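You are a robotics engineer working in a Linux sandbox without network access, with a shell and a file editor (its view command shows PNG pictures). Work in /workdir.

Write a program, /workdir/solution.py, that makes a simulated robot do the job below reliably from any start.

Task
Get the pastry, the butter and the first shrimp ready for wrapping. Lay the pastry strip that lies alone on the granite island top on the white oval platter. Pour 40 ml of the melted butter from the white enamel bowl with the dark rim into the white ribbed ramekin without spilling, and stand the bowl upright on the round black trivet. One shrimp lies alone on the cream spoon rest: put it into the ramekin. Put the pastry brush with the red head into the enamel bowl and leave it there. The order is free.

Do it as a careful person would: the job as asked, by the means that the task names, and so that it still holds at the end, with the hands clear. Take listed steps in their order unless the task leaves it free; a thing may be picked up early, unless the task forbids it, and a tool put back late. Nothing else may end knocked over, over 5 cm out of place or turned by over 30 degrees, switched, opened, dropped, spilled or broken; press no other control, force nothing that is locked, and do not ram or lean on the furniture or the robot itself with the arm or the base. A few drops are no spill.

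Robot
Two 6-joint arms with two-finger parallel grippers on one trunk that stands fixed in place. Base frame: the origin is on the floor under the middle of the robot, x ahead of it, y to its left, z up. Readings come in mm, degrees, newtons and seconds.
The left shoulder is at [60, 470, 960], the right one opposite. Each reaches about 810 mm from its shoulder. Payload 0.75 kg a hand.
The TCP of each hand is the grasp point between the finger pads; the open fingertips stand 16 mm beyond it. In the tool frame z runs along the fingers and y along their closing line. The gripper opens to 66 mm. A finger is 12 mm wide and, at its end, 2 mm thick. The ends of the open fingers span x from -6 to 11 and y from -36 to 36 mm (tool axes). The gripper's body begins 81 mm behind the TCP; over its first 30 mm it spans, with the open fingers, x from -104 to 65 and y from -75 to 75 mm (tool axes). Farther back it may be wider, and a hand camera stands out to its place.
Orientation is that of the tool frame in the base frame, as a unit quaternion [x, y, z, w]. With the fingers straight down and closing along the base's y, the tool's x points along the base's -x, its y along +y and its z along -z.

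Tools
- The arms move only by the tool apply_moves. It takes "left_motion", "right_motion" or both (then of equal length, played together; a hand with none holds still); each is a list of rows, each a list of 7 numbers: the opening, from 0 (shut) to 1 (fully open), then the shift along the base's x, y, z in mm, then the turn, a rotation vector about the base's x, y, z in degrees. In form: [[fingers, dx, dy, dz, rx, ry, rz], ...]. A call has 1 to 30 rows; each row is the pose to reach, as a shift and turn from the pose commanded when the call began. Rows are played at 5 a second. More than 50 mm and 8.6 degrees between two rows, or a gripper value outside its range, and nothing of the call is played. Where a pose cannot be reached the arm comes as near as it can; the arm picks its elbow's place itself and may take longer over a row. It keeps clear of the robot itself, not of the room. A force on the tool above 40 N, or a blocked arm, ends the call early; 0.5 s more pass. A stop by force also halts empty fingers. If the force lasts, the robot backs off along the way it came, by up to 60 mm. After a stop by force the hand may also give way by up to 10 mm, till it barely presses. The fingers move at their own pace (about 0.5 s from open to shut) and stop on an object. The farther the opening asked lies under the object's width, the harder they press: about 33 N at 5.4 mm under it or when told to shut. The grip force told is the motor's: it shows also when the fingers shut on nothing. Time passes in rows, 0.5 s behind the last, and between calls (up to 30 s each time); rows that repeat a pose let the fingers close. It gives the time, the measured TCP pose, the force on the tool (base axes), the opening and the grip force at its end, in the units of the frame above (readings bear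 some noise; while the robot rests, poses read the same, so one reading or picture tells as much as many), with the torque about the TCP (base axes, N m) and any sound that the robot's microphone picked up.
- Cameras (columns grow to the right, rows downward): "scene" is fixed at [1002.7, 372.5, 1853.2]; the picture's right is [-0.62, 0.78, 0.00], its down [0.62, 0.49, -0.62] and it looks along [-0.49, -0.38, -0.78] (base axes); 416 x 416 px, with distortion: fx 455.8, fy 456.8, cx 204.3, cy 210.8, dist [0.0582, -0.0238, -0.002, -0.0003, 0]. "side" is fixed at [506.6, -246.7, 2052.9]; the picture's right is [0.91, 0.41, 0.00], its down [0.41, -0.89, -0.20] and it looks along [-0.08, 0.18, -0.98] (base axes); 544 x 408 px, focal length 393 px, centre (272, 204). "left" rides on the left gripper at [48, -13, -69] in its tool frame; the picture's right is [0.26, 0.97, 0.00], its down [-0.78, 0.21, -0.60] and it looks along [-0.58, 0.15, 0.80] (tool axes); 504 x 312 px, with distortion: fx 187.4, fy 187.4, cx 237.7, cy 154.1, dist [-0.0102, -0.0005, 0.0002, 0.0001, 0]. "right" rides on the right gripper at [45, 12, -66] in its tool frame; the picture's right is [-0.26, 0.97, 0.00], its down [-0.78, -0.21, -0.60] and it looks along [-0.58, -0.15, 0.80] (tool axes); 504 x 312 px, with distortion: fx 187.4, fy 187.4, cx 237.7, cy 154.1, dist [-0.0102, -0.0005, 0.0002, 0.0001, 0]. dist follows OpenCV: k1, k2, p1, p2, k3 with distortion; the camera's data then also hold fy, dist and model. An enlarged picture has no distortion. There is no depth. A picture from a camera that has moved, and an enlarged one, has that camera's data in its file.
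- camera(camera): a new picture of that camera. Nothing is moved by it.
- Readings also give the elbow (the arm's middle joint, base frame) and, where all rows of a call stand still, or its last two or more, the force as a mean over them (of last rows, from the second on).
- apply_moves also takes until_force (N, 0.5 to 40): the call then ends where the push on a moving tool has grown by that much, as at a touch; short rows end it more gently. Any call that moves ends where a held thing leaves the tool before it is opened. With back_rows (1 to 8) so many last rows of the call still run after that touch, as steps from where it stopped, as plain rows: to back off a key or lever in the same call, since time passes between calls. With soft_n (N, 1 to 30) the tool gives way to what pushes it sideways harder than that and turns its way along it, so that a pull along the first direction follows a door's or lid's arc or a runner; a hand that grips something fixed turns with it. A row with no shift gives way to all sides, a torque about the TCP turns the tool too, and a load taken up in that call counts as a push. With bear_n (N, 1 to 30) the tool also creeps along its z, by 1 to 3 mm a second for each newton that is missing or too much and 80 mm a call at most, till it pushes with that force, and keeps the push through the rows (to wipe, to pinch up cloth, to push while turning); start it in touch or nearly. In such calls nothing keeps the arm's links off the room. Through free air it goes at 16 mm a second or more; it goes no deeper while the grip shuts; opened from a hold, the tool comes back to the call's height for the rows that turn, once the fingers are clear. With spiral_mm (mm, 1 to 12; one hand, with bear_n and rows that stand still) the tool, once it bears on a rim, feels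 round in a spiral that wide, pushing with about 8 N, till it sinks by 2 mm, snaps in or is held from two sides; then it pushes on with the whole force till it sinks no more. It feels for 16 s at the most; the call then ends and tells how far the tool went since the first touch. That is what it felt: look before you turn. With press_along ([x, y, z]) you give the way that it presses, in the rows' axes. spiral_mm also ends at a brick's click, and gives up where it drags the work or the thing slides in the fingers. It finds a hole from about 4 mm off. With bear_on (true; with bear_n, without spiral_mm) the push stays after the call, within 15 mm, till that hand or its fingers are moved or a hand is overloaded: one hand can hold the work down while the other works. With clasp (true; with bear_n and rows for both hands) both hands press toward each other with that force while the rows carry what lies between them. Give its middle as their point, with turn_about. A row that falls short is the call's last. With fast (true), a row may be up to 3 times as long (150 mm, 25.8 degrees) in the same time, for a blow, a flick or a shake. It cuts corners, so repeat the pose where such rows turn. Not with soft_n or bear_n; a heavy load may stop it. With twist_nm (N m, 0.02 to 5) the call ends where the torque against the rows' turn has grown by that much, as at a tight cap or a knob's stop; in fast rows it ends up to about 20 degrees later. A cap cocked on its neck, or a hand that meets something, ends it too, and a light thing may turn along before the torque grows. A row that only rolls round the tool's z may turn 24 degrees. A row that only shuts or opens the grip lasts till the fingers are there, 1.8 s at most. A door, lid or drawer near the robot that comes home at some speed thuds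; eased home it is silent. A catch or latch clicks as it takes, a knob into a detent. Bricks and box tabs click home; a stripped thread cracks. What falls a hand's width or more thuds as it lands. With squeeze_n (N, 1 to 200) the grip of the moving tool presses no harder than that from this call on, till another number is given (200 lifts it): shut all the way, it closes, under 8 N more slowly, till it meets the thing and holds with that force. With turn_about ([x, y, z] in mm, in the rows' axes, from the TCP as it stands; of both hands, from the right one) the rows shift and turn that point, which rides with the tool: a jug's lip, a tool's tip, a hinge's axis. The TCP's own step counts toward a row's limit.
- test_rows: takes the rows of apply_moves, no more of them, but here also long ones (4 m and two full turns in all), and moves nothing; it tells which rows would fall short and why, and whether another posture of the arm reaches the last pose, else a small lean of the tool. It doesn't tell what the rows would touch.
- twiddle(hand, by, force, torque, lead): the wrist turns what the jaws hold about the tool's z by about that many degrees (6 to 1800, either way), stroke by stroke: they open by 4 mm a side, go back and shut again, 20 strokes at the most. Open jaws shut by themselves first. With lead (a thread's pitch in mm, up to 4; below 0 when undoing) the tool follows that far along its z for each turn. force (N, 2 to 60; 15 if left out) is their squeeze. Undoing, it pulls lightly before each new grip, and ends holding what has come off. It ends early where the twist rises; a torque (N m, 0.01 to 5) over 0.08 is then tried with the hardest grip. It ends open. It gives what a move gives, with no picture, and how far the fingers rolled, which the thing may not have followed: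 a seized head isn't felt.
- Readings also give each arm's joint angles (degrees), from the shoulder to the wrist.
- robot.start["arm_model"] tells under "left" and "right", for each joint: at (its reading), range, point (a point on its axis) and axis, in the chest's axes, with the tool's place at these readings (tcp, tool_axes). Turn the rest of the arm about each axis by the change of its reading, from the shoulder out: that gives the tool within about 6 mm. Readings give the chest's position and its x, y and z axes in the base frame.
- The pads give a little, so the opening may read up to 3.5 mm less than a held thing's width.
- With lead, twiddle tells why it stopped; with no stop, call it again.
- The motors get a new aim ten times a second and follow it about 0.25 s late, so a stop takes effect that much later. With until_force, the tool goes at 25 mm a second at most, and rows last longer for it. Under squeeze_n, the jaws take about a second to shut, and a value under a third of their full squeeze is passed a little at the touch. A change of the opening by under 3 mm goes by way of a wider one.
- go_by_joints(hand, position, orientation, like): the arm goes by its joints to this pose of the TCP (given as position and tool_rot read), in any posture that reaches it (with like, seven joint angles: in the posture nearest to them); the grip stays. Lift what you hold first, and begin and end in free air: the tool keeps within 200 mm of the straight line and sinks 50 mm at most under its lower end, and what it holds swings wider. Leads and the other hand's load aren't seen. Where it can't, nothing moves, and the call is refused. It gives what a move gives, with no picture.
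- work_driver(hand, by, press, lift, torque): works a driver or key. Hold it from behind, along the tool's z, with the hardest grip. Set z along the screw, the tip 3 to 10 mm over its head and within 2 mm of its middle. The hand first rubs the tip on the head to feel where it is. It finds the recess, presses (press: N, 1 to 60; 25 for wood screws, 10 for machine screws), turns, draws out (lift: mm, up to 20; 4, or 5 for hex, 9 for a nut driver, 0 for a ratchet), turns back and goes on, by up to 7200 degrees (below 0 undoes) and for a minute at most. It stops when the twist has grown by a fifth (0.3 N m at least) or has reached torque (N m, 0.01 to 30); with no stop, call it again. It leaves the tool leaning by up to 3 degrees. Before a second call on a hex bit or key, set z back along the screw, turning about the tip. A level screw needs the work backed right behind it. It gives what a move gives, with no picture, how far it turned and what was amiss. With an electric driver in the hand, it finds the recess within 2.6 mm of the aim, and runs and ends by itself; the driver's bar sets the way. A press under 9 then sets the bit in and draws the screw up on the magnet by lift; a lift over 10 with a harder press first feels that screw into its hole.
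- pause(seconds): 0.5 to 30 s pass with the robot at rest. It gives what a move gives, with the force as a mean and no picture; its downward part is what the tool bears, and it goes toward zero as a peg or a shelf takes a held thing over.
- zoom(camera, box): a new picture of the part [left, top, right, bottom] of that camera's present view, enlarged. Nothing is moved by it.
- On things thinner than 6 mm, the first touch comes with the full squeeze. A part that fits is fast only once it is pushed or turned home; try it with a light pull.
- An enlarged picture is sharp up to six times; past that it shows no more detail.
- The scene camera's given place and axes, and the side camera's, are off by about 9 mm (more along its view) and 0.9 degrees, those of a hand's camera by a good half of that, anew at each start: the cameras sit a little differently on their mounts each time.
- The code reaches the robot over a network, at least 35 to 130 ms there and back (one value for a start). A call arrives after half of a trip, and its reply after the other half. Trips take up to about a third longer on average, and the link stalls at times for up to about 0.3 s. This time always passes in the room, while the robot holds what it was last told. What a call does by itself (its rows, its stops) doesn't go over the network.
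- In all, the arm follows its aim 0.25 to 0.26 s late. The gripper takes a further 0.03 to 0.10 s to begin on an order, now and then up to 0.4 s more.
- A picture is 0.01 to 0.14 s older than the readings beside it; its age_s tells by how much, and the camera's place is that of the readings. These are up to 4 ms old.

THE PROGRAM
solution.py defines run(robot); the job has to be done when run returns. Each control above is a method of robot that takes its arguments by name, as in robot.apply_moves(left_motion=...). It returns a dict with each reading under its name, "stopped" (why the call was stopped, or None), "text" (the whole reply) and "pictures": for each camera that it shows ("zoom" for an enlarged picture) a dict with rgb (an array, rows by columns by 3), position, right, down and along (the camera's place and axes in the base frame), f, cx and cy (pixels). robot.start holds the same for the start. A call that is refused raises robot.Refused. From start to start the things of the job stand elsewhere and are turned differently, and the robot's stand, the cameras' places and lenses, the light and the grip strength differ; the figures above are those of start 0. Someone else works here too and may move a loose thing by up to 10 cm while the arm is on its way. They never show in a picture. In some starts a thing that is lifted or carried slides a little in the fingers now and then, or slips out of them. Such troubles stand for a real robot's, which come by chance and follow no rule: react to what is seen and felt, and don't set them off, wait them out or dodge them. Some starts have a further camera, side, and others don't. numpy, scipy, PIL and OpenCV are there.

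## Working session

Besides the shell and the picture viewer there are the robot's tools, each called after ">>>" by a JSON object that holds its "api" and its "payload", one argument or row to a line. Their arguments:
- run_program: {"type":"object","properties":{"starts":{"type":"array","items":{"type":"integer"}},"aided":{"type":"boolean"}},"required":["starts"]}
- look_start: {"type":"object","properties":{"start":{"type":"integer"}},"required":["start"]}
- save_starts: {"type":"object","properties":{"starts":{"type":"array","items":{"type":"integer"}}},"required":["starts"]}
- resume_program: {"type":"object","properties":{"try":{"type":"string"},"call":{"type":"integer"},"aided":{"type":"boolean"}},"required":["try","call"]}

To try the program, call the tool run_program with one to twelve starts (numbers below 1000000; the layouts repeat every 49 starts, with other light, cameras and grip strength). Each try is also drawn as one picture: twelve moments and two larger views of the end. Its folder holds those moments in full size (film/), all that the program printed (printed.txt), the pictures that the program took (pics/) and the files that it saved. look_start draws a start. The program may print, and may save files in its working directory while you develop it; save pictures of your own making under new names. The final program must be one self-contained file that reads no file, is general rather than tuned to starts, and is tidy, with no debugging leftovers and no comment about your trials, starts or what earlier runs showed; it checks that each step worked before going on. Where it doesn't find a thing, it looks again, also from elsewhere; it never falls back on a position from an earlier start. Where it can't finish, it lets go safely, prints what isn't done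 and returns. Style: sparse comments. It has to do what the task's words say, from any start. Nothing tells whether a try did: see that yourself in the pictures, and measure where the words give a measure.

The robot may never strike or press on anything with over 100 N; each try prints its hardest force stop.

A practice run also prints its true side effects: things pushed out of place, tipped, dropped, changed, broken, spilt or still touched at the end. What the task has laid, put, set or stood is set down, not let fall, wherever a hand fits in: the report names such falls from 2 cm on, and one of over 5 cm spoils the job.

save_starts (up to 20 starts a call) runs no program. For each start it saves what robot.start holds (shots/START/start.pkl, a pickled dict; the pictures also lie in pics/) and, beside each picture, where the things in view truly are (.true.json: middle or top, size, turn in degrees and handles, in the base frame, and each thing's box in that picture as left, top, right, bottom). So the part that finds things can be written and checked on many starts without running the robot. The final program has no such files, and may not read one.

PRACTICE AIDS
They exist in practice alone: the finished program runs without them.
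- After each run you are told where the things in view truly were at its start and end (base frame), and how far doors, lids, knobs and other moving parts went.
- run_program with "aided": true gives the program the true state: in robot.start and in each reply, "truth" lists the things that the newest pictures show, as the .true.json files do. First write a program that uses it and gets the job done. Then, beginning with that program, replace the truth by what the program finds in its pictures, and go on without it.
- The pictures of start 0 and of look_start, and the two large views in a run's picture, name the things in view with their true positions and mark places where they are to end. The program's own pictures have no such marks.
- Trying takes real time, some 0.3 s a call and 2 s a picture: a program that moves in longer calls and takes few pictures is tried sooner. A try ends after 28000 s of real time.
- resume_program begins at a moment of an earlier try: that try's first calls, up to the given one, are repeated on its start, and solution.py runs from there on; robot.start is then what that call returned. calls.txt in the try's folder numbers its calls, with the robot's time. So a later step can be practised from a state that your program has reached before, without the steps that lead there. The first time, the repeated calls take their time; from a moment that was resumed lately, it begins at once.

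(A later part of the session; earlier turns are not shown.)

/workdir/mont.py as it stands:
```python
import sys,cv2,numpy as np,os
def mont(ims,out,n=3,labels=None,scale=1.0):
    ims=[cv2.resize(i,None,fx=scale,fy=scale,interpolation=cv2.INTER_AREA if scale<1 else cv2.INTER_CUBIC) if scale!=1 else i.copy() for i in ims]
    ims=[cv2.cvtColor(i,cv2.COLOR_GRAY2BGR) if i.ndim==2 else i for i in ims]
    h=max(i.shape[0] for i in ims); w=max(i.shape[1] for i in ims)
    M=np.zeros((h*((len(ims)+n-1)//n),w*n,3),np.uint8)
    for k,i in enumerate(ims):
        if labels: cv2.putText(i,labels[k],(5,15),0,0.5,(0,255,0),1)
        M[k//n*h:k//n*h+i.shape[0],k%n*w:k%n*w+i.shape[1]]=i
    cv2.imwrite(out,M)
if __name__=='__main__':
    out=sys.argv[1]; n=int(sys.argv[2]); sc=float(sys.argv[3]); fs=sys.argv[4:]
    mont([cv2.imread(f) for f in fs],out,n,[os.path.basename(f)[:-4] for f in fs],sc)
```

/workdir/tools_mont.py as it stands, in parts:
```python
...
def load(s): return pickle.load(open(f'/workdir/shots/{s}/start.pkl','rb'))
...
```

View /tmp/m.png

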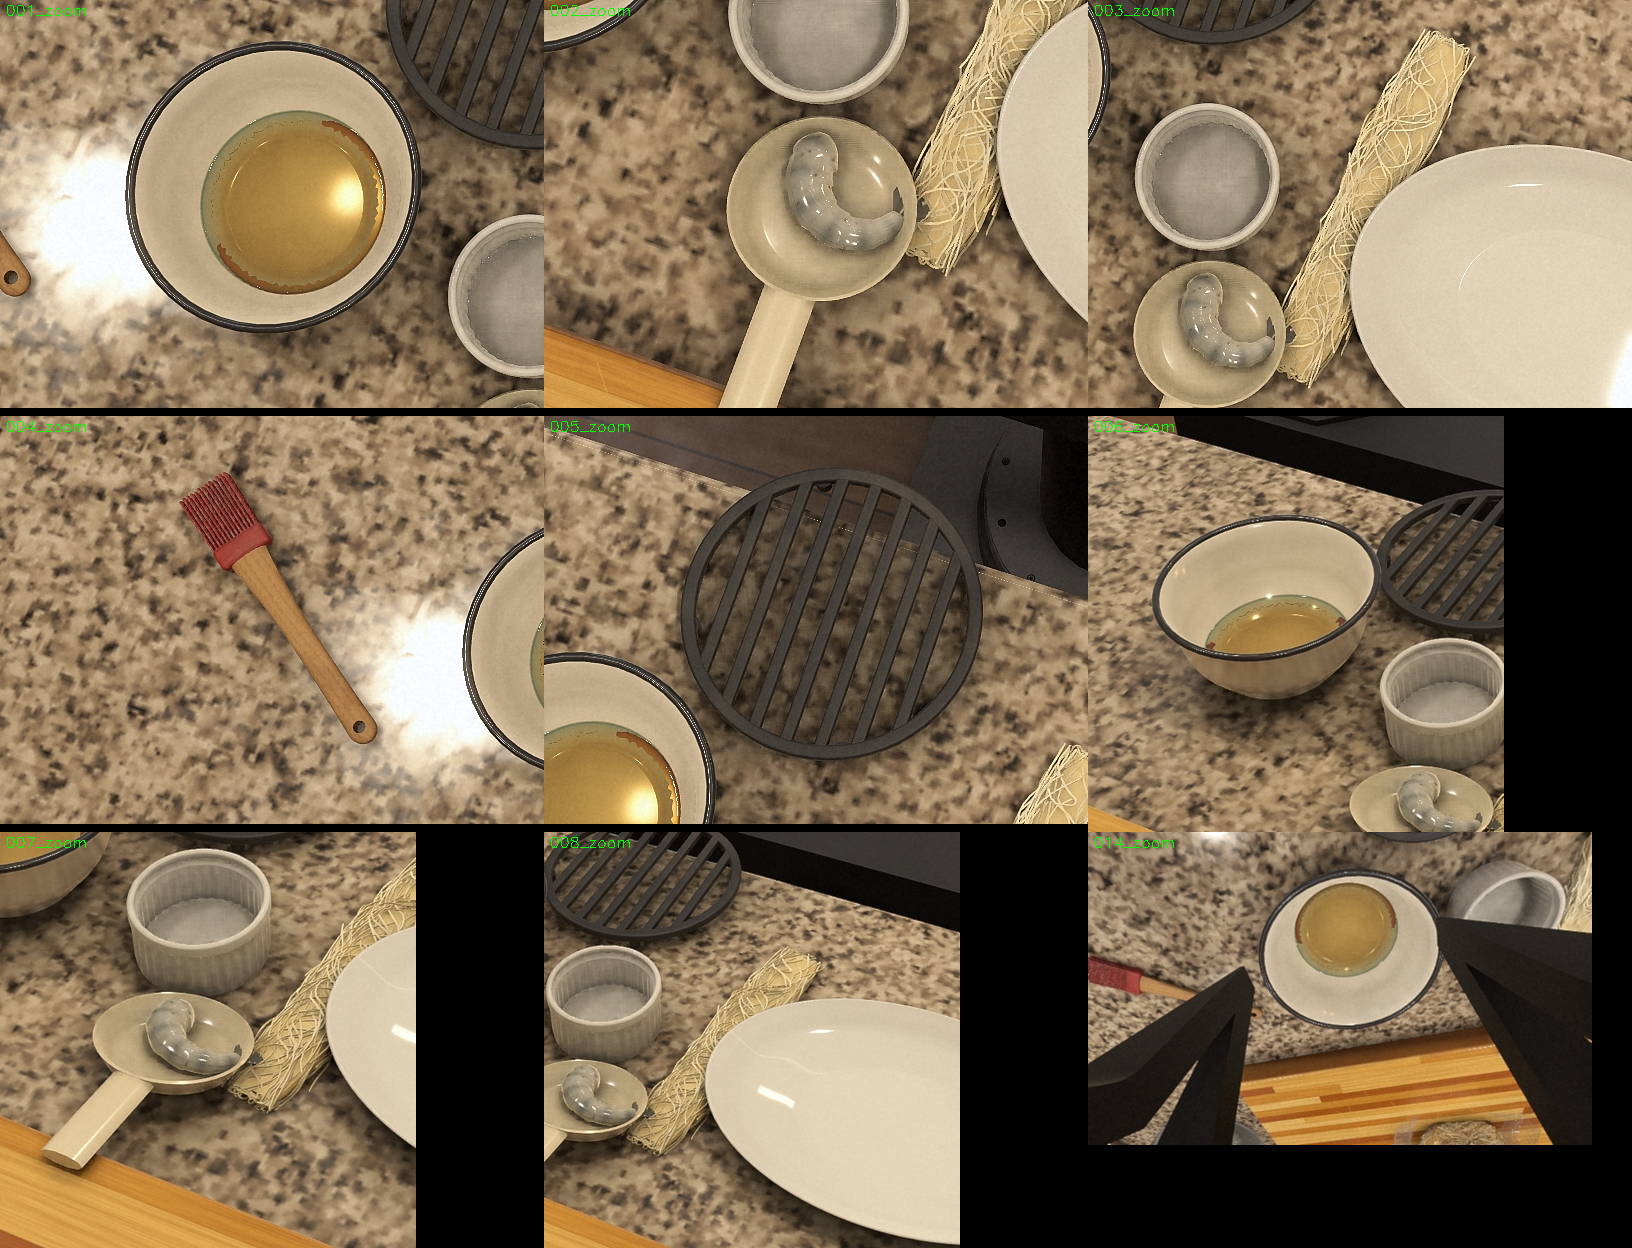

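```bash
mkdir -p /workdir/dev; cd /workdir; cat > dev/base.py <<'E'
import numpy as np, cv2, pickle, time
from scipy.spatial.transform import Rotation as Rot, Slerp
SH={'left':np.array([60.,470,960]),'right':np.array([60.,-470,960])}
def proj(p, X):
    d=np.asarray(X,float)-p['position']
    z=d@p['along']; return np.stack([p['cx']+p['f']*(d@p['right'])/z, p['cy']+p['f']*(d@p['down'])/z],-1)
DOWN=Rot.from_quat([0,1,0,0])
def ori(az,lean,roll=0):
    return Rot.from_euler('z',az,degrees=True)*Rot.from_euler('y',-lean,degrees=True)*DOWN*Rot.from_euler('z',roll,degrees=True)
def azim(h,p): d=np.asarray(p)-SH[h]; return np.degrees(np.arctan2(d[1],d[0]))
class Bot:
    def __init__(s,robot):
        s.r=robot; s.last=robot.start; s.g={'left':1.,'right':1.}
        s.cmd={h:s.pose(h) for h in SH}
    def pose(s,h): return np.array(s.last[h+'_position']),Rot.from_quat(s.last[h+'_tool_rot'])
    def go(s,h,p,R,g=None,step=30,turn=6,hold=0,**kw):
        p=np.asarray(p,float)
        if g is not None: s.g[h]=g
        p0,R0=s.cmd[h]; rv=(R*R0.inv()).as_rotvec(degrees=True)
        n=int(max(1,np.ceil(np.linalg.norm(p-p0)/step),np.ceil(np.linalg.norm(rv)/turn)))
        k=0
        while k<n:
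            m=min(30-hold,n-k)
            rows=[[s.g[h],*((p-p0)*i/n),*(rv*i/n)] for i in range(1,m+1)]
            k+=m
            if k==n: rows+=[rows[-1]]*hold
            s.last=s.r.apply_moves(**{h+'_motion':[[float(v) for v in r] for r in rows]},**kw)
            if s.last['stopped']:
                s.cmd[h]=s.pose(h); return s.last
        s.cmd[h]=(p,R); return s.last
    def look(s,cam,X,half):
        p=s.r.start['pictures'][cam]; u=proj(p,X); h=half*p['f']/np.linalg.norm(np.asarray(X)-p['position'])
        H,W=p['rgb'].shape[:2]
        b=[int(np.clip(u[0]-h,0,W-10)),int(np.clip(u[1]-h,0,H-10)),int(np.clip(u[0]+h,10,W)),int(np.clip(u[1]+h,10,H))]
        return s.r.zoom(camera=cam,box=b)['pictures']['zoom']
    def show(s,h,tag=''):
        p,R=s.pose(h); pc,Rc=s.cmd[h]
        print(tag,h,'p',p,'err',np.round(p-pc,1),'rot',np.round((R*Rc.inv()).as_rotvec(degrees=True),1),'F',s.last[h+'_ft_force'],'q',s.last[h+'_joint angles'],'w',s.last[h+'_gripper_width'],s.last['stopped'])
E
cat dev/base.py > solution.py; cat >> solution.py <<'E'
def run(robot):
    b=Bot(robot); h='right'
    P=np.array([480,-420,1080.])
    for roll in [0,45,90,135,-45,-90]:
        b.go(h,P,ori(0,30,roll)); b.show(h,roll)
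        b.look('scene',P+[-40,0,70],140); b.look('side',P+[-40,0,70],140)
    P=np.array([520,-470,1000.])
    for lean in [20,45,60,70]:
        P[2]=1000
        b.go(h,P,ori(0,lean,0),g=0.0); b.show(h,lean)
        P[2]=900
        r=b.go(h,P,ori(0,lean,0),step=5,until_force=10); b.show(h,'touch'); print(r['text'][-400:])
        b.look('scene',P+[-40,0,70],140)
        robot.camera(camera='right')
        p,R=b.cmd[h]; b.go(h,p+[0,0,60],R)
E
python3 - <<'E'
import pickle
for s in [46,41,13,34]:
    d=pickle.load(open(f'/workdir/shots/{s}/start.pkl','rb')); print(s,d['pictures']['scene']['position'])
E
```

```text
46 [1026.9 -455.  1740.7]
41 [1080.5 -333.6 1829.9]
13 [ 607.  -715.3 1735.1]
34 [ 624.5 -681.6 1718.3]
```

>>> {"api": "run_program", "payload": {
  "starts": [1],
  "aided": true
}}

```text
start 1: the program ran to its end; ended at 34 s after 38 calls; force stops 0; side effects: none; picture: runs/005_start1/film.png
truly, at the start (base frame, mm): kataifi pastry strip middle [478.0, 101.0, 919.0]; serving platter middle [510.0, 250.0, 928.0], turned -90.0 degrees; white enamel bowl middle [490.0, -150.0, 953.0], turned -90.0 degrees; ramekin middle [500.0, 0.0, 937.0], turned -90.0 degrees; trivet middle [330.0, -29.0, 923.0], turned -96.0 degrees; peeled shrimp middle [584.0, 33.0, 932.0]; pastry brush middle [527.0, -294.0, 920.0], turned -165.0 degrees; cream spoon rest middle [624.0, 32.0, 941.0], turned -90.0 degrees; lemon middle [640.0, -660.0, 942.0], turned -60.0 degrees
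truly, at the end (base frame, mm): kataifi pastry strip middle [478.0, 101.0, 919.0]; serving platter middle [510.0, 250.0, 928.0], turned -90.0 degrees; white enamel bowl middle [490.0, -150.0, 953.0], turned -90.0 degrees; ramekin middle [500.0, 0.0, 937.0], turned -90.0 degrees; trivet middle [330.0, -29.0, 923.0], turned -96.0 degrees; peeled shrimp middle [584.0, 33.0, 932.0]; pastry brush middle [527.0, -294.0, 920.0], turned -165.0 degrees; cream spoon rest middle [624.0, 32.0, 941.0], turned -90.0 degrees
]
right_mean force: [-14.1, 0.62, -2.97]
right_moment: [-0.11, 0.37, 0.03]
right_gripper_width: 0.0
right_grasp_force: 24.3
right_joint angles: [0.1, 6.9, 0.0, 95.7, 0.0, 57.9, -0.6]
right_elbow: [155.0, -469.9, 1251.2]
right joints allow a turn about the tool's z of: [170.0, -170.0]
chest position: [-0.0, 0.2, 960.0]
chest axes: [[1.0, 0.0, 0.0], [0.0, 1.0, 0.0], [0.0, 0.0, 1.0]]
45 right p [ 521.9 -469.3 1087.7] err [ 1.9  0.7 87.7] rot [0.1 1.7 0.1] F [16.4, 0.1, 4.9] q [0.0, -6.2, 0.0, 102.3, 0.2, 40.7, -0.2] w 0.0 None
touch right p [ 521.8 -469.4 1087.4] err [  1.8   0.6 187.4] rot [0.1 1.7 0.1] F [15.3, -0.1, 5.4] q [0.0, -6.3, 0.0, 102.4, 0.2, 40.6, -0.2] w 0.0 None
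 [15.3, -0.1, 5.4]
right_mean force: [15.28, 0.57, 5.29]
right_moment: [0.01, 0.34, -0.02]
right_gripper_width: 0.0
right_grasp_force: 24.6
right_joint angles: [0.0, -6.3, 0.0, 102.4, 0.2, 40.6, -0.2]
right_elbow: [85.9, -470.1, 1265.0]
right joints allow a turn about the tool's z of: [170.0, -170.0]
chest position: [-0.0, 0.2, 960.0]
chest axes: [[1.0, 0.0, 0.0], [0.0, 1.0, 0.0], [0.0, 0.0, 1.0]]
60 right p [ 523.9 -469.  1188.7] err [  3.9   1.  188.7] rot [-0.2  1.5  0. ] F [13.8, -0.1, 8.4] q [0.2, -12.2, 0.0, 96.9, -0.4, 36.7, 0.2] w 0.0 None
touch right p [ 523.9 -469.  1188.5] err [  3.9   1.  288.5] rot [-0.2  1.4  0. ] F [13.3, -0.7, 8.3] q [0.2, -12.2, 0.0, 97.1, -0.4, 36.5, 0.2] w 0.0 None
e: [13.3, -0.7, 8.3]
right_mean force: [14.4, -0.81, 8.3]
right_moment: [0.07, 0.37, 0.01]
right_gripper_width: 0.0
right_grasp_force: 24.6
right_joint angles: [0.2, -12.2, 0.0, 97.1, -0.4, 36.5, 0.2]
right_elbow: [55.2, -469.9, 1266.0]
right joints allow a turn about the tool's z of: [170.0, -170.0]
chest position: [-0.0, 0.2, 960.0]
chest axes: [[1.0, 0.0, 0.0], [0.0, 1.0, 0.0], [0.0, 0.0, 1.0]]
70 right p [ 528.7 -468.  1284.9] err [  8.7   2.  284.9] rot [-0.1  1.8  0.1] F [9.6, 0.8, 5.6] q [0.3, -11.6, 0.0, 83.4, -0.3, 40.1, 0.3] w 0.0 None
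touch right p [ 528.7 -467.9 1285.7] err [  8.7   2.1 385.7] rot [-0.1  1.6  0.1] F [9.5, 0.8, 7.5] q [0.3, -11.6, 0.0, 83.4, -0.3, 39.9, 0.3] w 0.0 None
ce: [9.5, 0.8, 7.5]
right_mean force: [10.17, 0.75, 6.4]
right_moment: [-0.08, 0.34, 0.01]
right_gripper_width: 0.0
right_grasp_force: 24.6
right_joint angles: [0.3, -11.6, 0.0, 83.4, -0.3, 39.9, 0.3]
right_elbow: [57.9, -470.0, 1266.1]
right joints allow a turn about the tool's z of: [170.0, -170.0]
chest position: [-0.0, 0.2, 960.0]
chest axes: [[1.0, 0.0, 0.0], [0.0, 1.0, 0.0], [0.0, 0.0, 1.0]]
```

```bash
cd /workdir; sed -i 's/p=np.asarray(p,float)$/p=np.array(p,float)/' dev/base.py; head -8 runs/005_start1/printed.txt; cd runs/005_start1/pics; python3 /workdir/mont.py /tmp/m.png 4 0.8 $(ls *zoom.png | head -12)
```

```text
0 right p [ 476.3 -420.8 1083.5] err [-3.7 -0.8  3.5] rot [ 0.  -0.1 -0.1] F [2.0, 0.2, 7.5] q [8.9, -7.5, 0.0, 99.1, -5.3, 58.7, 10.5] w 66.0 None
45 right p [ 477.7 -420.3 1078.2] err [-2.3 -0.3 -1.8] rot [-0.7  0.4 -0. ] F [-7.6, -2.8, -4.9] q [9.2, -6.8, 0.0, 99.3, -5.9, 58.5, 55.8] w 66.0 None
90 right p [ 476.8 -420.8 1075.9] err [-3.2 -0.8 -4.1] rot [-0.9  1.1 -0.2] F [-13.0, -2.8, -7.5] q [9.3, -6.6, 0.0, 99.2, -6.2, 59.0, 101.1] w 66.0 None
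135 right p [ 477.3 -419.5 1077.4] err [-2.7  0.5 -2.6] rot [-0.6  1.3  0.2] F [-4.4, 0.2, 0.5] q [9.2, -6.4, 0.0, 98.7, -5.6, 59.4, 145.4] w 66.0 None
-45 right p [ 479.9 -419.1 1075. ] err [-0.1  0.9 -5. ] rot [0.2 0.6 0. ] F [8.9, 1.2, 5.7] q [8.8, -6.4, 0.0, 99.4, -4.8, 58.0, -34.7] w 66.0 None
-90 right p [ 478.1 -421.  1074.8] err [-1.9 -1.  -5.2] rot [ 0.5  1.2 -0. ] F [-11.8, -3.4, -8.5] q [8.5, -6.4, 0.0, 99.2, -4.4, 58.7, -80.0] w 66.0 None
20 right p [ 514.6 -469.4  996.9] err [-5.4  0.6 -3.1] rot [-0.3  0.5  0.8] F [-14.3, 1.2, -4.3] q [0.1, 6.9, 0.0, 95.7, -0.1, 57.9, -0.7] w 0.0 None
touch right p [ 514.9 -469.3  997. ] err [-5.1  0.7 97. ] rot [-0.2  0.5  0.7] F [-14.1, 0.5, -2.6] q [0.1, 6.9, 0.0, 95.7, 0.0, 57.9, -0.6] w 0.0 None
```

View /tmp/m.png

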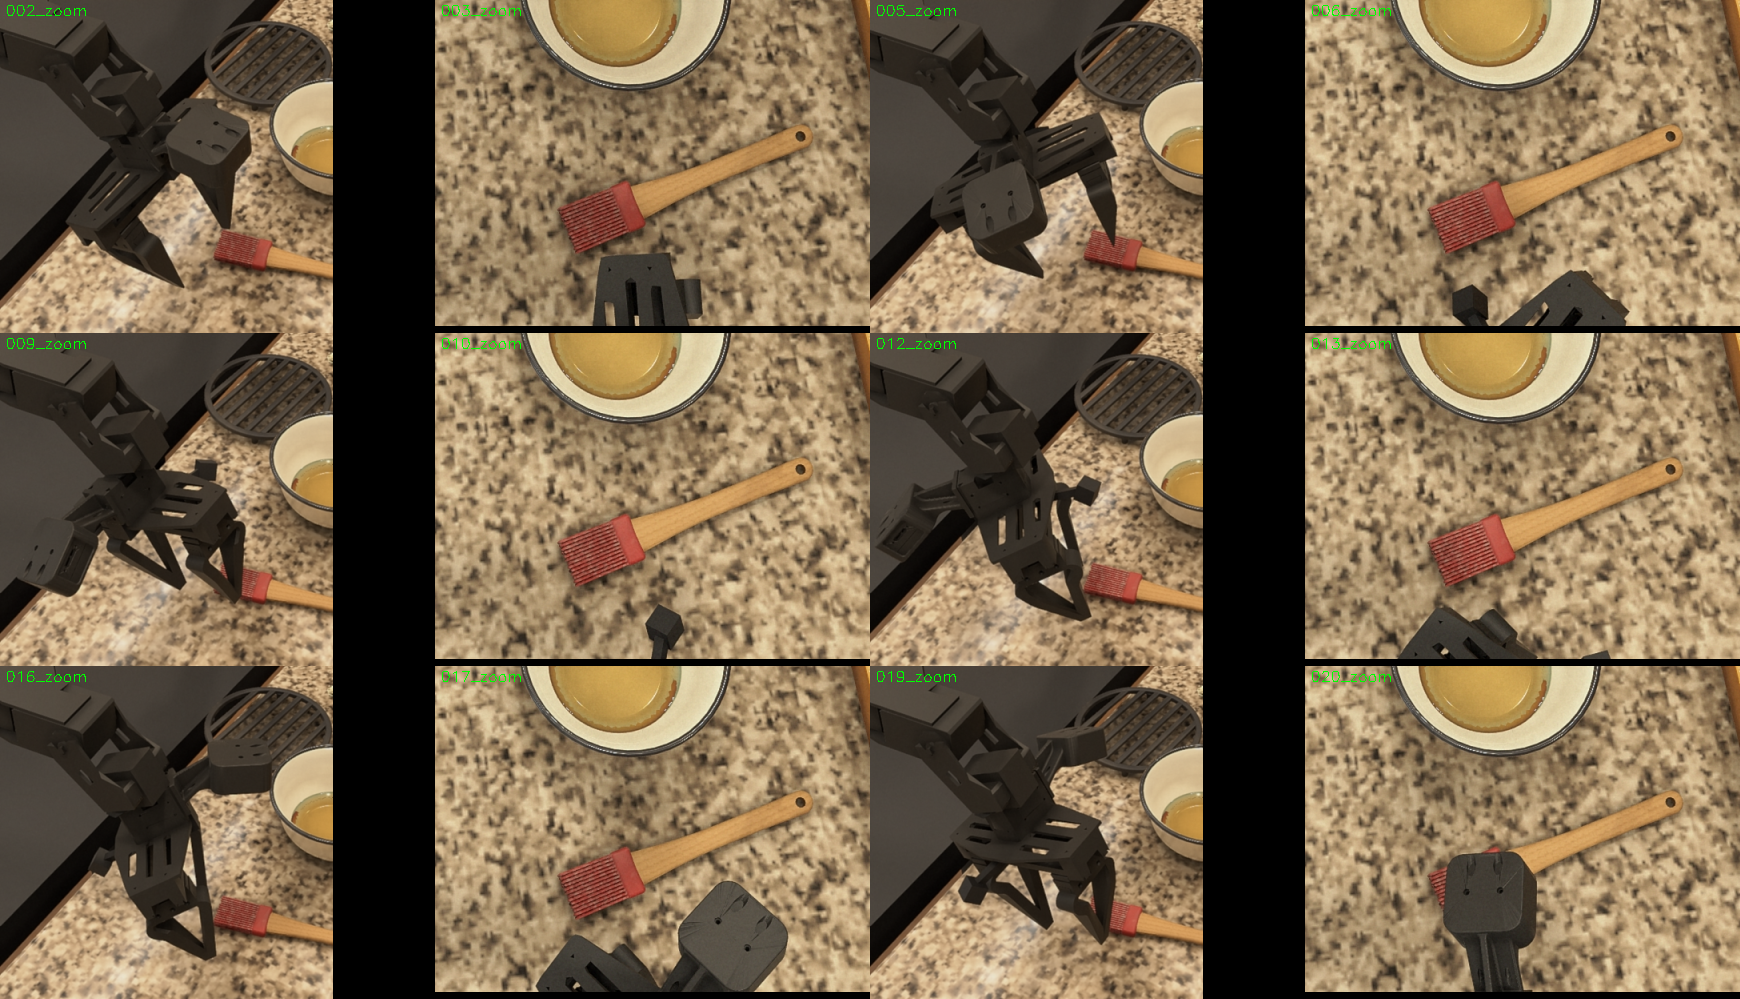

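```bash
cd /workdir; cat dev/base.py > solution.py; cat >> solution.py <<'E'
def run(robot):
    b=Bot(robot); h='right'
    P=np.array([560,-450,1000.])
    for lean in [20,45,55,62,70]:
        P[2]=1000
        b.go(h,P,ori(0,lean,0),g=0.5); b.show(h,lean)
        P[2]=960
        b.go(h,P,ori(0,lean,0),g=0.5); b.show(h,lean)
        P[2]=900
        r=b.go(h,P,ori(0,lean,0),step=3,until_force=8); b.show(h,'touch'); print([l for l in r['text'].split('\n') if ':' not in l or 'stop' in l])
        b.look('scene',P+[-40,0,70],140)
        robot.camera(camera='right')
        p,R=b.cmd[h]; b.go(h,p+[0,0,60],R)
E
```

```text
(no output)
```

>>> {"api": "run_program", "payload": {
  "starts": [1],
  "aided": true
}}

```text
start 1: the program ran to its end; ended at 38 s after 30 calls; force stops 0; side effects: none; picture: runs/006_start1/film.png
truly, at the start (base frame, mm): kataifi pastry strip middle [478.0, 101.0, 919.0]; serving platter middle [510.0, 250.0, 928.0], turned -90.0 degrees; white enamel bowl middle [490.0, -150.0, 953.0], turned -90.0 degrees; ramekin middle [500.0, 0.0, 937.0], turned -90.0 degrees; trivet middle [330.0, -29.0, 923.0], turned -96.0 degrees; peeled shrimp middle [584.0, 33.0, 932.0]; pastry brush middle [527.0, -294.0, 920.0], turned -165.0 degrees; cream spoon rest middle [624.0, 32.0, 941.0], turned -90.0 degrees; lemon middle [640.0, -660.0, 942.0], turned -60.0 degrees
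truly, at the end (base frame, mm): kataifi pastry strip middle [478.0, 101.0, 919.0]; serving platter middle [510.0, 250.0, 928.0], turned -90.0 degrees; white enamel bowl middle [490.0, -150.0, 953.0], turned -90.0 degrees; ramekin middle [500.0, 0.0, 937.0], turned -90.0 degrees; trivet middle [330.0, -29.0, 923.0], turned -96.0 degrees; peeled shrimp middle [584.0, 33.0, 932.0]; pastry brush middle [527.0, -294.0, 920.0], turned -165.0 degrees; lemon middle [640.0, -660.0, 942.0], turned -60.0 degrees; peeled shrimp middle [848.0, -524.0, 927.0]; peeled shrimp middle [868.0, -494.0, 933.0]; garlic bulb middle [630.0, -760.0, 940.0], turned -90.0 degrees; peeled shrimp middle [887.0, -459.0, 927.0]; glass bowl middle [900.0, -510.0, 955.0], turned -90.0 degrees; peeled shrimp middle [913.0, -562.0, 927.0]; peeled shrimp middle [953.0, -492.0, 927.0]; cream spoon rest middle [624.0, 32.0, 941.0], turned -90.0 degrees
 the tool got
["stopped in row 15 (right hand): the force on the tool changed by as much as was asked; the commanded pose now lies on the row's line, as far along as the tool got"]
55 right p [ 560.7 -451.9  991.7] err [ 0.7 -1.9 -8.3] rot [ 0.1  2.4 -0.9] F [15.8, 1.1, -0.6] q [3.4, 3.7, 0.0, 114.7, -19.8, 9.7, 22.1] w 33.1 None
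55 right p [ 559.3 -452.5  969.6] err [-0.7 -2.5  9.6] rot [ 0.8  0.6 -1. ] F [1.3, 1.5, 2.1] q [3.2, 5.5, 0.0, 118.3, -57.4, 3.5, 60.4] w 33.1 None
touch right p [ 559.7 -449.7  927.2] err [0. 0. 0.] rot [0. 0. 0.] F [1.1, -0.1, -3.1] q [3.7, 10.8, 0.0, 121.3, -152.1, 7.5, 154.1] w 32.9 stopped in row 16 (right hand): the force on the tool changed by as much as was asked; the commanded pose now lies on the row's line, as far along as the tool got
["stopped in row 16 (right hand): the force on the tool changed by as much as was asked; the commanded pose now lies on the row's line, as far along as the tool got"]
62 right p [ 561.6 -449.7  984.8] err [  1.6   0.3 -15.2] rot [ 0.5  5.9 -0.2] F [15.3, 2.8, -3.3] q [3.4, 4.3, 0.0, 117.6, -52.4, 3.4, 54.8] w 33.1 None
62 right p [ 560.9 -449.7  960.3] err [0.9 0.3 0.3] rot [ 2.1  4.2 -1.8] F [2.0, -2.5, 3.1] q [3.7, 7.0, 0.0, 120.8, -146.5, 6.4, 151.4] w 33.1 None
touch right p [ 560.9 -449.3  926.2] err [0. 0. 0.] rot [0. 0. 0.] F [1.7, 0.6, -2.9] q [3.7, 11.5, 0.0, 123.0, -165.3, 13.0, 167.4] w 32.9 stopped in row 14 (right hand): the force on the tool changed by as much as was asked; the commanded pose now lies on the row's line, as far along as the tool got
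["stopped in row 14 (right hand): the force on the tool changed by as much as was asked; the commanded pose now lies on the row's line, as far along as the tool got"]
70 right p [ 557.7 -448.9  972.9] err [ -2.3   1.1 -27.1] rot [ 0.2 13.9 -0.1] F [0.9, 2.0, -1.4] q [3.7, 4.9, 0.0, 119.4, -93.2, 3.1, 95.4] w 33.1 None
70 right p [ 561.4 -448.6  955.7] err [ 1.4  1.4 -4.3] rot [ 0.7 11.4 -0.4] F [4.0, -0.9, 6.1] q [3.7, 7.7, 0.0, 121.5, -157.2, 8.4, 160.1] w 33.1 None
touch right p [ 562.2 -448.9  926.1] err [0. 0. 0.] rot [0. 0. 0.] F [-3.4, 0.0, -2.6] q [3.7, 12.0, 0.0, 123.6, -167.3, 15.5, 169.7] w 32.9 stopped in row 13 (right hand): the force on the tool changed by as much as was asked; the commanded pose now lies on the row's line, as far along as the tool got
["stopped in row 13 (right hand): the force on the tool changed by as much as was asked; the commanded pose now lies on the row's line, as far along as the tool got"]
```

```bash
cd /workdir; grep -v '^\[' runs/006_start1/printed.txt | cut -c1-170; cd runs/006_start1/pics; python3 /workdir/mont.py /tmp/m.png 4 0.85 $(ls *.png | grep -v ^000)
```

```text
20 right p [ 555.3 -452.7  995.8] err [-4.7 -2.7 -4.2] rot [ 0.   0.7 -0.1] F [-10.8, -0.5, -0.7] q [2.3, 14.8, 0.0, 84.9, -1.0, 61.1, 2.7] w 33.1 None
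20 right p [ 559.2 -450.7  962.2] err [-0.8 -0.7  2.2] rot [-0.1 -0.1 -0. ] F [4.2, -1.0, 5.9] q [2.6, 16.4, 0.0, 89.3, -1.2, 54.2, 3.1] w 33.1 None
touch right p [ 556.7 -450.2  934.5] err [0. 0. 0.] rot [0. 0. 0.] F [-7.8, -0.7, -1.9] q [2.8, 17.7, 0.0, 92.8, -1.6, 49.5, 3.5] w 33.1 stopped in row 12 (right hand): t
45 right p [ 563.3 -450.6  993.2] err [ 3.3 -0.6 -6.8] rot [0.1 1.8 0. ] F [16.1, 1.2, 0.9] q [3.0, 5.7, 0.0, 106.5, -4.7, 24.7, 6.5] w 33.1 None
45 right p [ 563.1 -450.1  969.9] err [ 3.1 -0.1  9.9] rot [ 0.1 -0.   0. ] F [2.3, -0.8, 6.2] q [3.1, 7.2, 0.0, 110.5, -6.9, 17.4, 8.8] w 33.1 None
touch right p [ 562.6 -448.8  937. ] err [0. 0. 0.] rot [0. 0. 0.] F [-2.9, 0.0, -2.3] q [3.1, 10.2, 0.0, 113.7, -9.2, 10.7, 10.8] w 33.1 stopped in row 15 (right hand): 
55 right p [ 560.7 -451.9  991.7] err [ 0.7 -1.9 -8.3] rot [ 0.1  2.4 -0.9] F [15.8, 1.1, -0.6] q [3.4, 3.7, 0.0, 114.7, -19.8, 9.7, 22.1] w 33.1 None
55 right p [ 559.3 -452.5  969.6] err [-0.7 -2.5  9.6] rot [ 0.8  0.6 -1. ] F [1.3, 1.5, 2.1] q [3.2, 5.5, 0.0, 118.3, -57.4, 3.5, 60.4] w 33.1 None
touch right p [ 559.7 -449.7  927.2] err [0. 0. 0.] rot [0. 0. 0.] F [1.1, -0.1, -3.1] q [3.7, 10.8, 0.0, 121.3, -152.1, 7.5, 154.1] w 32.9 stopped in row 16 (right hand)
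62 right p [ 561.6 -449.7  984.8] err [  1.6   0.3 -15.2] rot [ 0.5  5.9 -0.2] F [15.3, 2.8, -3.3] q [3.4, 4.3, 0.0, 117.6, -52.4, 3.4, 54.8] w 33.1 None
62 right p [ 560.9 -449.7  960.3] err [0.9 0.3 0.3] rot [ 2.1  4.2 -1.8] F [2.0, -2.5, 3.1] q [3.7, 7.0, 0.0, 120.8, -146.5, 6.4, 151.4] w 33.1 None
touch right p [ 560.9 -449.3  926.2] err [0. 0. 0.] rot [0. 0. 0.] F [1.7, 0.6, -2.9] q [3.7, 11.5, 0.0, 123.0, -165.3, 13.0, 167.4] w 32.9 stopped in row 14 (right hand)
70 right p [ 557.7 -448.9  972.9] err [ -2.3   1.1 -27.1] rot [ 0.2 13.9 -0.1] F [0.9, 2.0, -1.4] q [3.7, 4.9, 0.0, 119.4, -93.2, 3.1, 95.4] w 33.1 None
70 right p [ 561.4 -448.6  955.7] err [ 1.4  1.4 -4.3] rot [ 0.7 11.4 -0.4] F [4.0, -0.9, 6.1] q [3.7, 7.7, 0.0, 121.5, -157.2, 8.4, 160.1] w 33.1 None
touch right p [ 562.2 -448.9  926.1] err [0. 0. 0.] rot [0. 0. 0.] F [-3.4, 0.0, -2.6] q [3.7, 12.0, 0.0, 123.6, -167.3, 15.5, 169.7] w 32.9 stopped in row 13 (right hand
```

View /tmp/m.png

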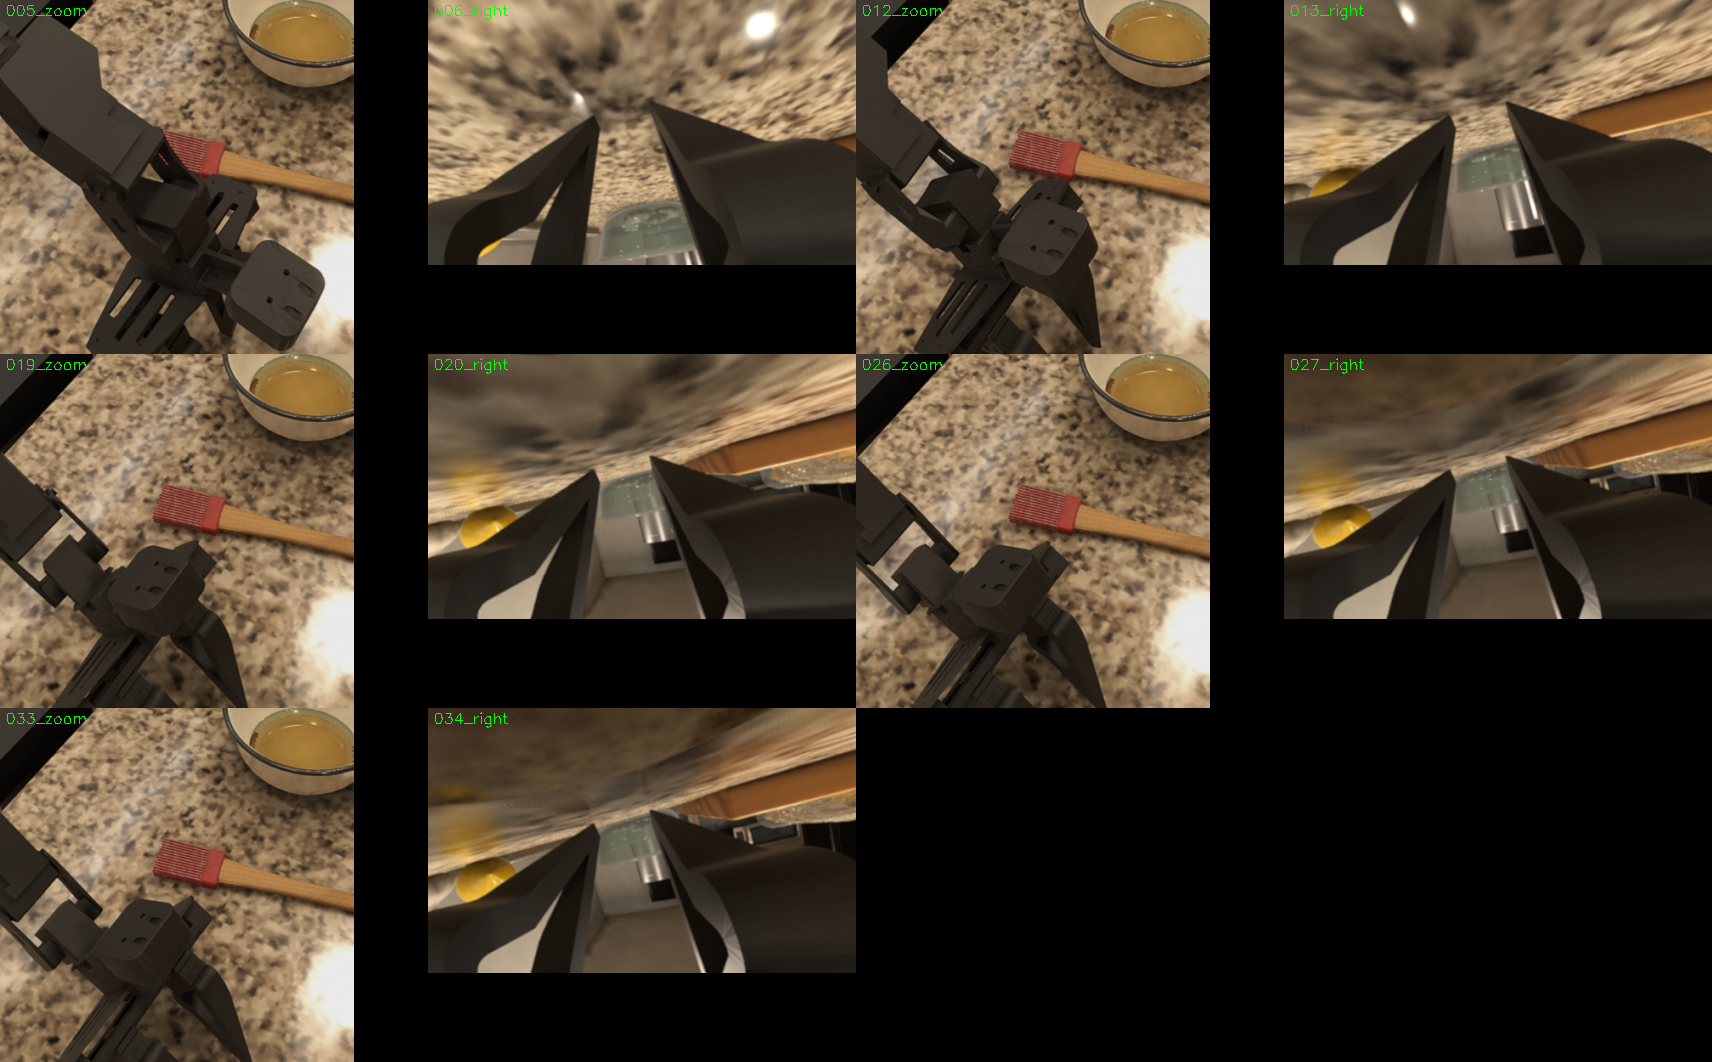

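```bash
cd /workdir; cat dev/base.py > solution.py; cat >> solution.py <<'E'
def tiles(robot,cam,mmpx=1.2):
    p=robot.start['pictures'][cam]; H,W=p['rgb'].shape[:2]
    g=np.array([[x,y,914] for x in np.arange(250,781,20) for y in np.arange(-660,521,20)],float)
    u=proj(p,g); u=u[(u[:,0]>0)&(u[:,0]<W)&(u[:,1]>0)&(u[:,1]<H)]
    k=np.clip(np.linalg.norm(p['position']-[520,-50,914])/p['f']/mmpx,1,6)
    lo,hi=u.min(0),u.max(0); size=np.array([W,H])/k
    n=np.maximum(1,np.ceil((hi-lo)/size*1.0)).astype(int)
    out=[]
    for i in range(n[0]):
        for j in range(n[1]):
            a=lo+(hi-lo)/n*[i,j]; b=a+(hi-lo)/n
            if ((u>=a)&(u<=b)).all(1).sum()<15: continue
            out.append(robot.zoom(camera=cam,box=[int(max(0,a[0]-2)),int(max(0,a[1]-2)),int(min(W,b[0]+2)),int(min(H,b[1]+2))])['pictures']['zoom'])
    return out
def run(robot):
    b=Bot(robot); D={'start':robot.start,'shots':[],'tips':[]}
    t0=time.time()
    def shot(h,tag):
        b.last=robot.pause(seconds=0.5)
        D['shots'].append(dict(h=h,tag=tag,pic=robot.camera(camera=h)['pictures'][h],rd={k:v for k,v in b.last.items() if k not in('pictures','truth')},cmd=(b.cmd[h][0],b.cmd[h][1].as_quat())))
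    for h in SH:
        shot(h,'start')
        P=SH[h]+[180,0,200]
        b.go(h,P,ori(0,0)); shot(h,'park')
    D['tiles']={c:tiles(robot,c) for c in('scene','side')}
    print(time.time()-t0,{c:len(v) for c,v in D['tiles'].items()})
    for h,sg in (('right',-1),('left',1)):
        for P,lean,roll in [([430,400,1130],0,0),([450,400,1060],0,0),([450,400,1060],0,60),([450,400,1060],0,0),([450,400,1060],0,-60),([450,400,1060],0,0),([500,400,1060],20,0),([500,350,1080],20,0),([500,400,1060],20,0),([500,450,1060],20,0),([500,400,1060],20,0),([500,400,1010],20,0),([500,400,970],20,0),([500,400,950],20,0),([500,400,1100],20,0),([500,200,1100],20,0),([550,50,1100],45,0),([600,0,1100],55,0),([550,50,1100],45,0),([550,50,1100],45,60),([550,50,1100],45,-60),([450,400,1100],0,0)]:
            P=np.array(P,float)*[1,sg,1]
            b.go(h,P,ori(azim(h,P),lean,roll)); shot(h,f'{P} {lean} {roll}')
            if len(D['tips'])<(3 if h=='right' else 6):
                for g in (0,0.5,1):
                    b.go(h,P,ori(azim(h,P),lean,roll),g=g,hold=4)
                    D['tips'].append((h,b.last[h+'_gripper_width'],b.pose(h)[0],b.pose(h)[1].as_quat(),robot.zoom(camera=h,box=[150,70,350,190])['pictures']['zoom']))
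        b.go(h,SH[h]+[180,0,200],ori(0,0))
    print(time.time()-t0)
    pickle.dump(D,open('data.pkl','wb'))
E
```

```text
(no output)
```

>>> {"api": "run_program", "payload": {
  "starts": [3,5,8],
  "aided": true
}}

```text
start 3: the program ran to its end; ended at 160 s after 165 calls; force stops 0; side effects: none; picture: runs/007_start3/film.png
truly, at the start (base frame, mm): kataifi pastry strip middle [528.0, 51.0, 919.0]; serving platter middle [560.0, 200.0, 928.0], turned -90.0 degrees; white enamel bowl middle [540.0, -200.0, 953.0], turned -90.0 degrees; ramekin middle [550.0, -50.0, 937.0], turned -90.0 degrees; trivet middle [381.0, -108.0, 923.0], turned -180.0 degrees; peeled shrimp middle [634.0, -17.0, 932.0]; pastry brush middle [577.0, -420.0, 920.0], turned -125.0 degrees
truly, at the end (base frame, mm): kataifi pastry strip middle [528.0, 51.0, 919.0]; serving platter middle [560.0, 200.0, 928.0], turned -90.0 degrees; white enamel bowl middle [540.0, -200.0, 953.0], turned -90.0 degrees; ramekin middle [550.0, -50.0, 937.0], turned -90.0 degrees; trivet middle [381.0, -108.0, 923.0], turned -180.0 degrees; peeled shrimp middle [634.0, -17.0, 932.0]; pastry brush middle [577.0, -420.0, 920.0], turned -125.0 degrees
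30.147830724716187 {'scene': 5, 'side': 4}
451.1305866241455

start 5: the program ran to its end; ended at 169 s after 166 calls; force stops 0; side effects: none; picture: runs/007_start5/film.png
truly, at the start (base frame, mm): kataifi pastry strip middle [528.0, 101.0, 919.0]; serving platter middle [560.0, 250.0, 928.0], turned -90.0 degrees; white enamel bowl middle [540.0, -150.0, 953.0], turned -90.0 degrees; ramekin middle [550.0, 0.0, 937.0], turned -90.0 degrees; trivet middle [380.0, -6.0, 923.0], turned 174.0 degrees; peeled shrimp middle [634.0, 33.0, 932.0]; pastry brush middle [639.0, -382.0, 920.0], turned 97.0 degrees
truly, at the end (base frame, mm): kataifi pastry strip middle [528.0, 101.0, 919.0]; serving platter middle [560.0, 250.0, 928.0], turned -90.0 degrees; white enamel bowl middle [540.0, -150.0, 953.0], turned -90.0 degrees; ramekin middle [550.0, 0.0, 937.0], turned -90.0 degrees; trivet middle [380.0, -6.0, 923.0], turned 174.0 degrees; peeled shrimp middle [634.0, 33.0, 932.0]; pastry brush middle [639.0, -382.0, 920.0], turned 97.0 degrees
39.07891130447388 {'scene': 6, 'side': 4}
497.0960054397583

start 8: the program ran to its end; ended at 163 s after 166 calls; force stops 0; side effects: none; picture: runs/007_start8/film.png
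truly, at the start (base frame, mm): kataifi pastry strip middle [528.0, 51.0, 919.0]; serving platter middle [560.0, 200.0, 928.0], turned -90.0 degrees; white enamel bowl middle [540.0, -200.0, 953.0], turned -90.0 degrees; ramekin middle [550.0, -50.0, 937.0], turned -90.0 degrees; trivet middle [375.0, -122.0, 923.0], turned -90.0 degrees; peeled shrimp middle [634.0, -17.0, 932.0]; pastry brush middle [535.0, -376.0, 920.0], turned -23.0 degrees
truly, at the end (base frame, mm): kataifi pastry strip middle [528.0, 51.0, 919.0]; serving platter middle [560.0, 200.0, 928.0], turned -90.0 degrees; white enamel bowl middle [540.0, -200.0, 953.0], turned -90.0 degrees; ramekin middle [550.0, -50.0, 937.0], turned -90.0 degrees; trivet middle [375.0, -122.0, 923.0], turned -90.0 degrees; peeled shrimp middle [634.0, -17.0, 932.0]; pastry brush middle [535.0, -376.0, 920.0], turned -23.0 degrees
31.765187978744507 {'scene': 6, 'side': 4}
456.0835883617401
```

```bash
cd /workdir; cat runs/00[789]*/printed.txt
```

```text
30.147830724716187 {'scene': 5, 'side': 4}
451.1305866241455
39.07891130447388 {'scene': 6, 'side': 4}
497.0960054397583
31.765187978744507 {'scene': 6, 'side': 4}
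456.0835883617401
```

```bash
cd /workdir; cat > dev/v0.py <<'E'
import numpy as np, cv2, pickle, time, sys
from scipy.spatial.transform import Rotation as Rot
from scipy.optimize import least_squares
TOP=914.0
class View:
    def __init__(s,pic):
        s.rgb=pic['rgb']; s.C=np.array(pic['position'],float)
        u,_,vt=np.linalg.svd(np.array([pic['right'],pic['down'],pic['along']],float)); s.R=u@vt
        s.f=np.array([pic['f'],pic.get('fy',pic['f'])],float); s.c=np.array([pic['cx'],pic['cy']],float)
        s.dist=np.array(pic.get('dist',np.zeros(5)),float)
        s.C0,s.R0=s.C.copy(),s.R.copy()
    def norm(s,X):
        d=(np.asarray(X,float)-s.C)@s.R.T
        return d[...,:2]/np.maximum(d[...,2:],1e-3)
    def proj(s,X):
        n=np.clip(s.norm(X),-3,3); x,y=n[...,0],n[...,1]; k1,k2,p1,p2,k3=s.dist
        r=x*x+y*y; k=1+r*(k1+r*(k2+r*k3))
        k=np.where(r>4,1,k)
        return np.stack([x*k+2*p1*x*y+p2*(r+2*x*x),y*k+p1*(r+2*y*y)+2*p2*x*y],-1)*s.f+s.c-HALF
    def ortho(s,lo,shape,res,z=TOP,img=None):
        j,i=np.meshgrid(np.arange(shape[1]),np.arange(shape[0]))
        X=np.stack([lo[0]+i*res,lo[1]+j*res,np.full(i.shape,z)],-1)
        u=s.proj(X).astype(np.float32); H,W=s.rgb.shape[:2]
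        ok=(u[...,0]>1)&(u[...,0]<W-2)&(u[...,1]>1)&(u[...,1]<H-2)
        return cv2.remap(s.rgb if img is None else img,u[...,0],u[...,1],cv2.INTER_LINEAR),ok
HALF=0.5
LO=np.array([200.,-750]); RES=1.5; SHAPE=(440,900)
def mosaic(views):
    out=np.zeros(SHAPE+(3,),np.uint8); ok=np.zeros(SHAPE,bool)
    for v in views:
        im,m=v.ortho(LO,SHAPE,RES); out[m]=im[m]; ok|=m
    return out,ok
def grain(im,ok):
    g=np.log(im.astype(np.float32).mean(2)+12); w=ok.astype(np.float32)
    bl=lambda s:cv2.GaussianBlur(g*w,(0,0),s)/np.maximum(cv2.GaussianBlur(w,(0,0),s),1e-3)
    return (bl(1.0)-bl(5))*w
def match(a,oka,b,okb,half,reach,step,least=0.55):
    P,Q,S=[],[],[]; H,W=a.shape
    full=cv2.erode(oka.astype(np.uint8),np.ones((2*half+1,2*half+1),np.uint8),borderValue=0)
    for i in range(half,H-half,step):
        for j in range(half,W-half,step):
            if not full[i,j] or not okb[i,j]: continue
            t=a[i-half:i+half+1,j-half:j+half+1]
            gy,gx=np.gradient(t); A=np.array([[np.mean(gy*gy),np.mean(gx*gy)],[np.mean(gx*gy),np.mean(gx*gx)]]); e=np.linalg.eigvalsh(A)
            if t.std()<0.03 or e[0]<0.15*e[1]: continue
            i0,j0=max(0,i-half-reach),max(0,j-half-reach)
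            c=cv2.matchTemplate(b[i0:i+half+reach+1,j0:j+half+reach+1],t,cv2.TM_CCOEFF_NORMED)
            y,x=np.unravel_index(c.argmax(),c.shape)
            if c[y,x]<least or not(0<y<c.shape[0]-1 and 0<x<c.shape[1]-1): continue
            dy=(c[y-1,x]-c[y+1,x])/(2*(c[y-1,x]-2*c[y,x]+c[y+1,x])-1e-9); dx=(c[y,x-1]-c[y,x+1])/(2*(c[y,x-1]-2*c[y,x]+c[y,x+1])-1e-9)
            P.append([i,j]); Q.append([i0+y+dy+half,j0+x+dx+half]); S.append(c[y,x])
    f=lambda A:np.c_[LO+np.array(A,float).reshape(-1,2)*RES,np.full(len(A),TOP)]
    return f(P),f(Q),np.array(S)
def moved(C,R,x):
    return C+x[:3],R@Rot.from_rotvec(x[3:6],degrees=True).as_matrix().T
def hit(C,R,n,z=TOP):
    d=np.c_[n,np.ones(len(n))]@R
    return C+d*((z-C[2])/d[:,2])[:,None]
E
cat > dev/t1.py <<'E'
from v0 import *
sys.path.insert(0,'/workdir'); from mont import mont
D=pickle.load(open('/workdir/runs/007_start3/data.pkl','rb'))
V={c:[View(p) for p in D['tiles'][c]] for c in D['tiles']}
M={c:mosaic(V[c]) for c in V}
h=View(D['shots'][4]['pic']); im,ok=h.ortho(LO,SHAPE,RES)
h2=View(D['shots'][20]['pic']); im2,ok=h2.ortho(LO,SHAPE,RES)
mont([M['scene'][0][:,:,::-1],M['side'][0][:,:,::-1],im[:,:,::-1],im2[:,:,::-1]],'/tmp/m.png',2)
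t=time.time()
P,Q,S=match(grain(*M['scene']),M['scene'][1],grain(*M['side']),M['side'][1],14,40,20); print(time.time()-t,len(P),np.median(Q-P,0),np.percentile(S,[10,50,90]))
E
cd dev; python3 t1.py
```

```text
0.12446856498718262 418 [-9.30785679 25.27200525  0.        ] [0.63330332 0.94740036 0.98272686]
```

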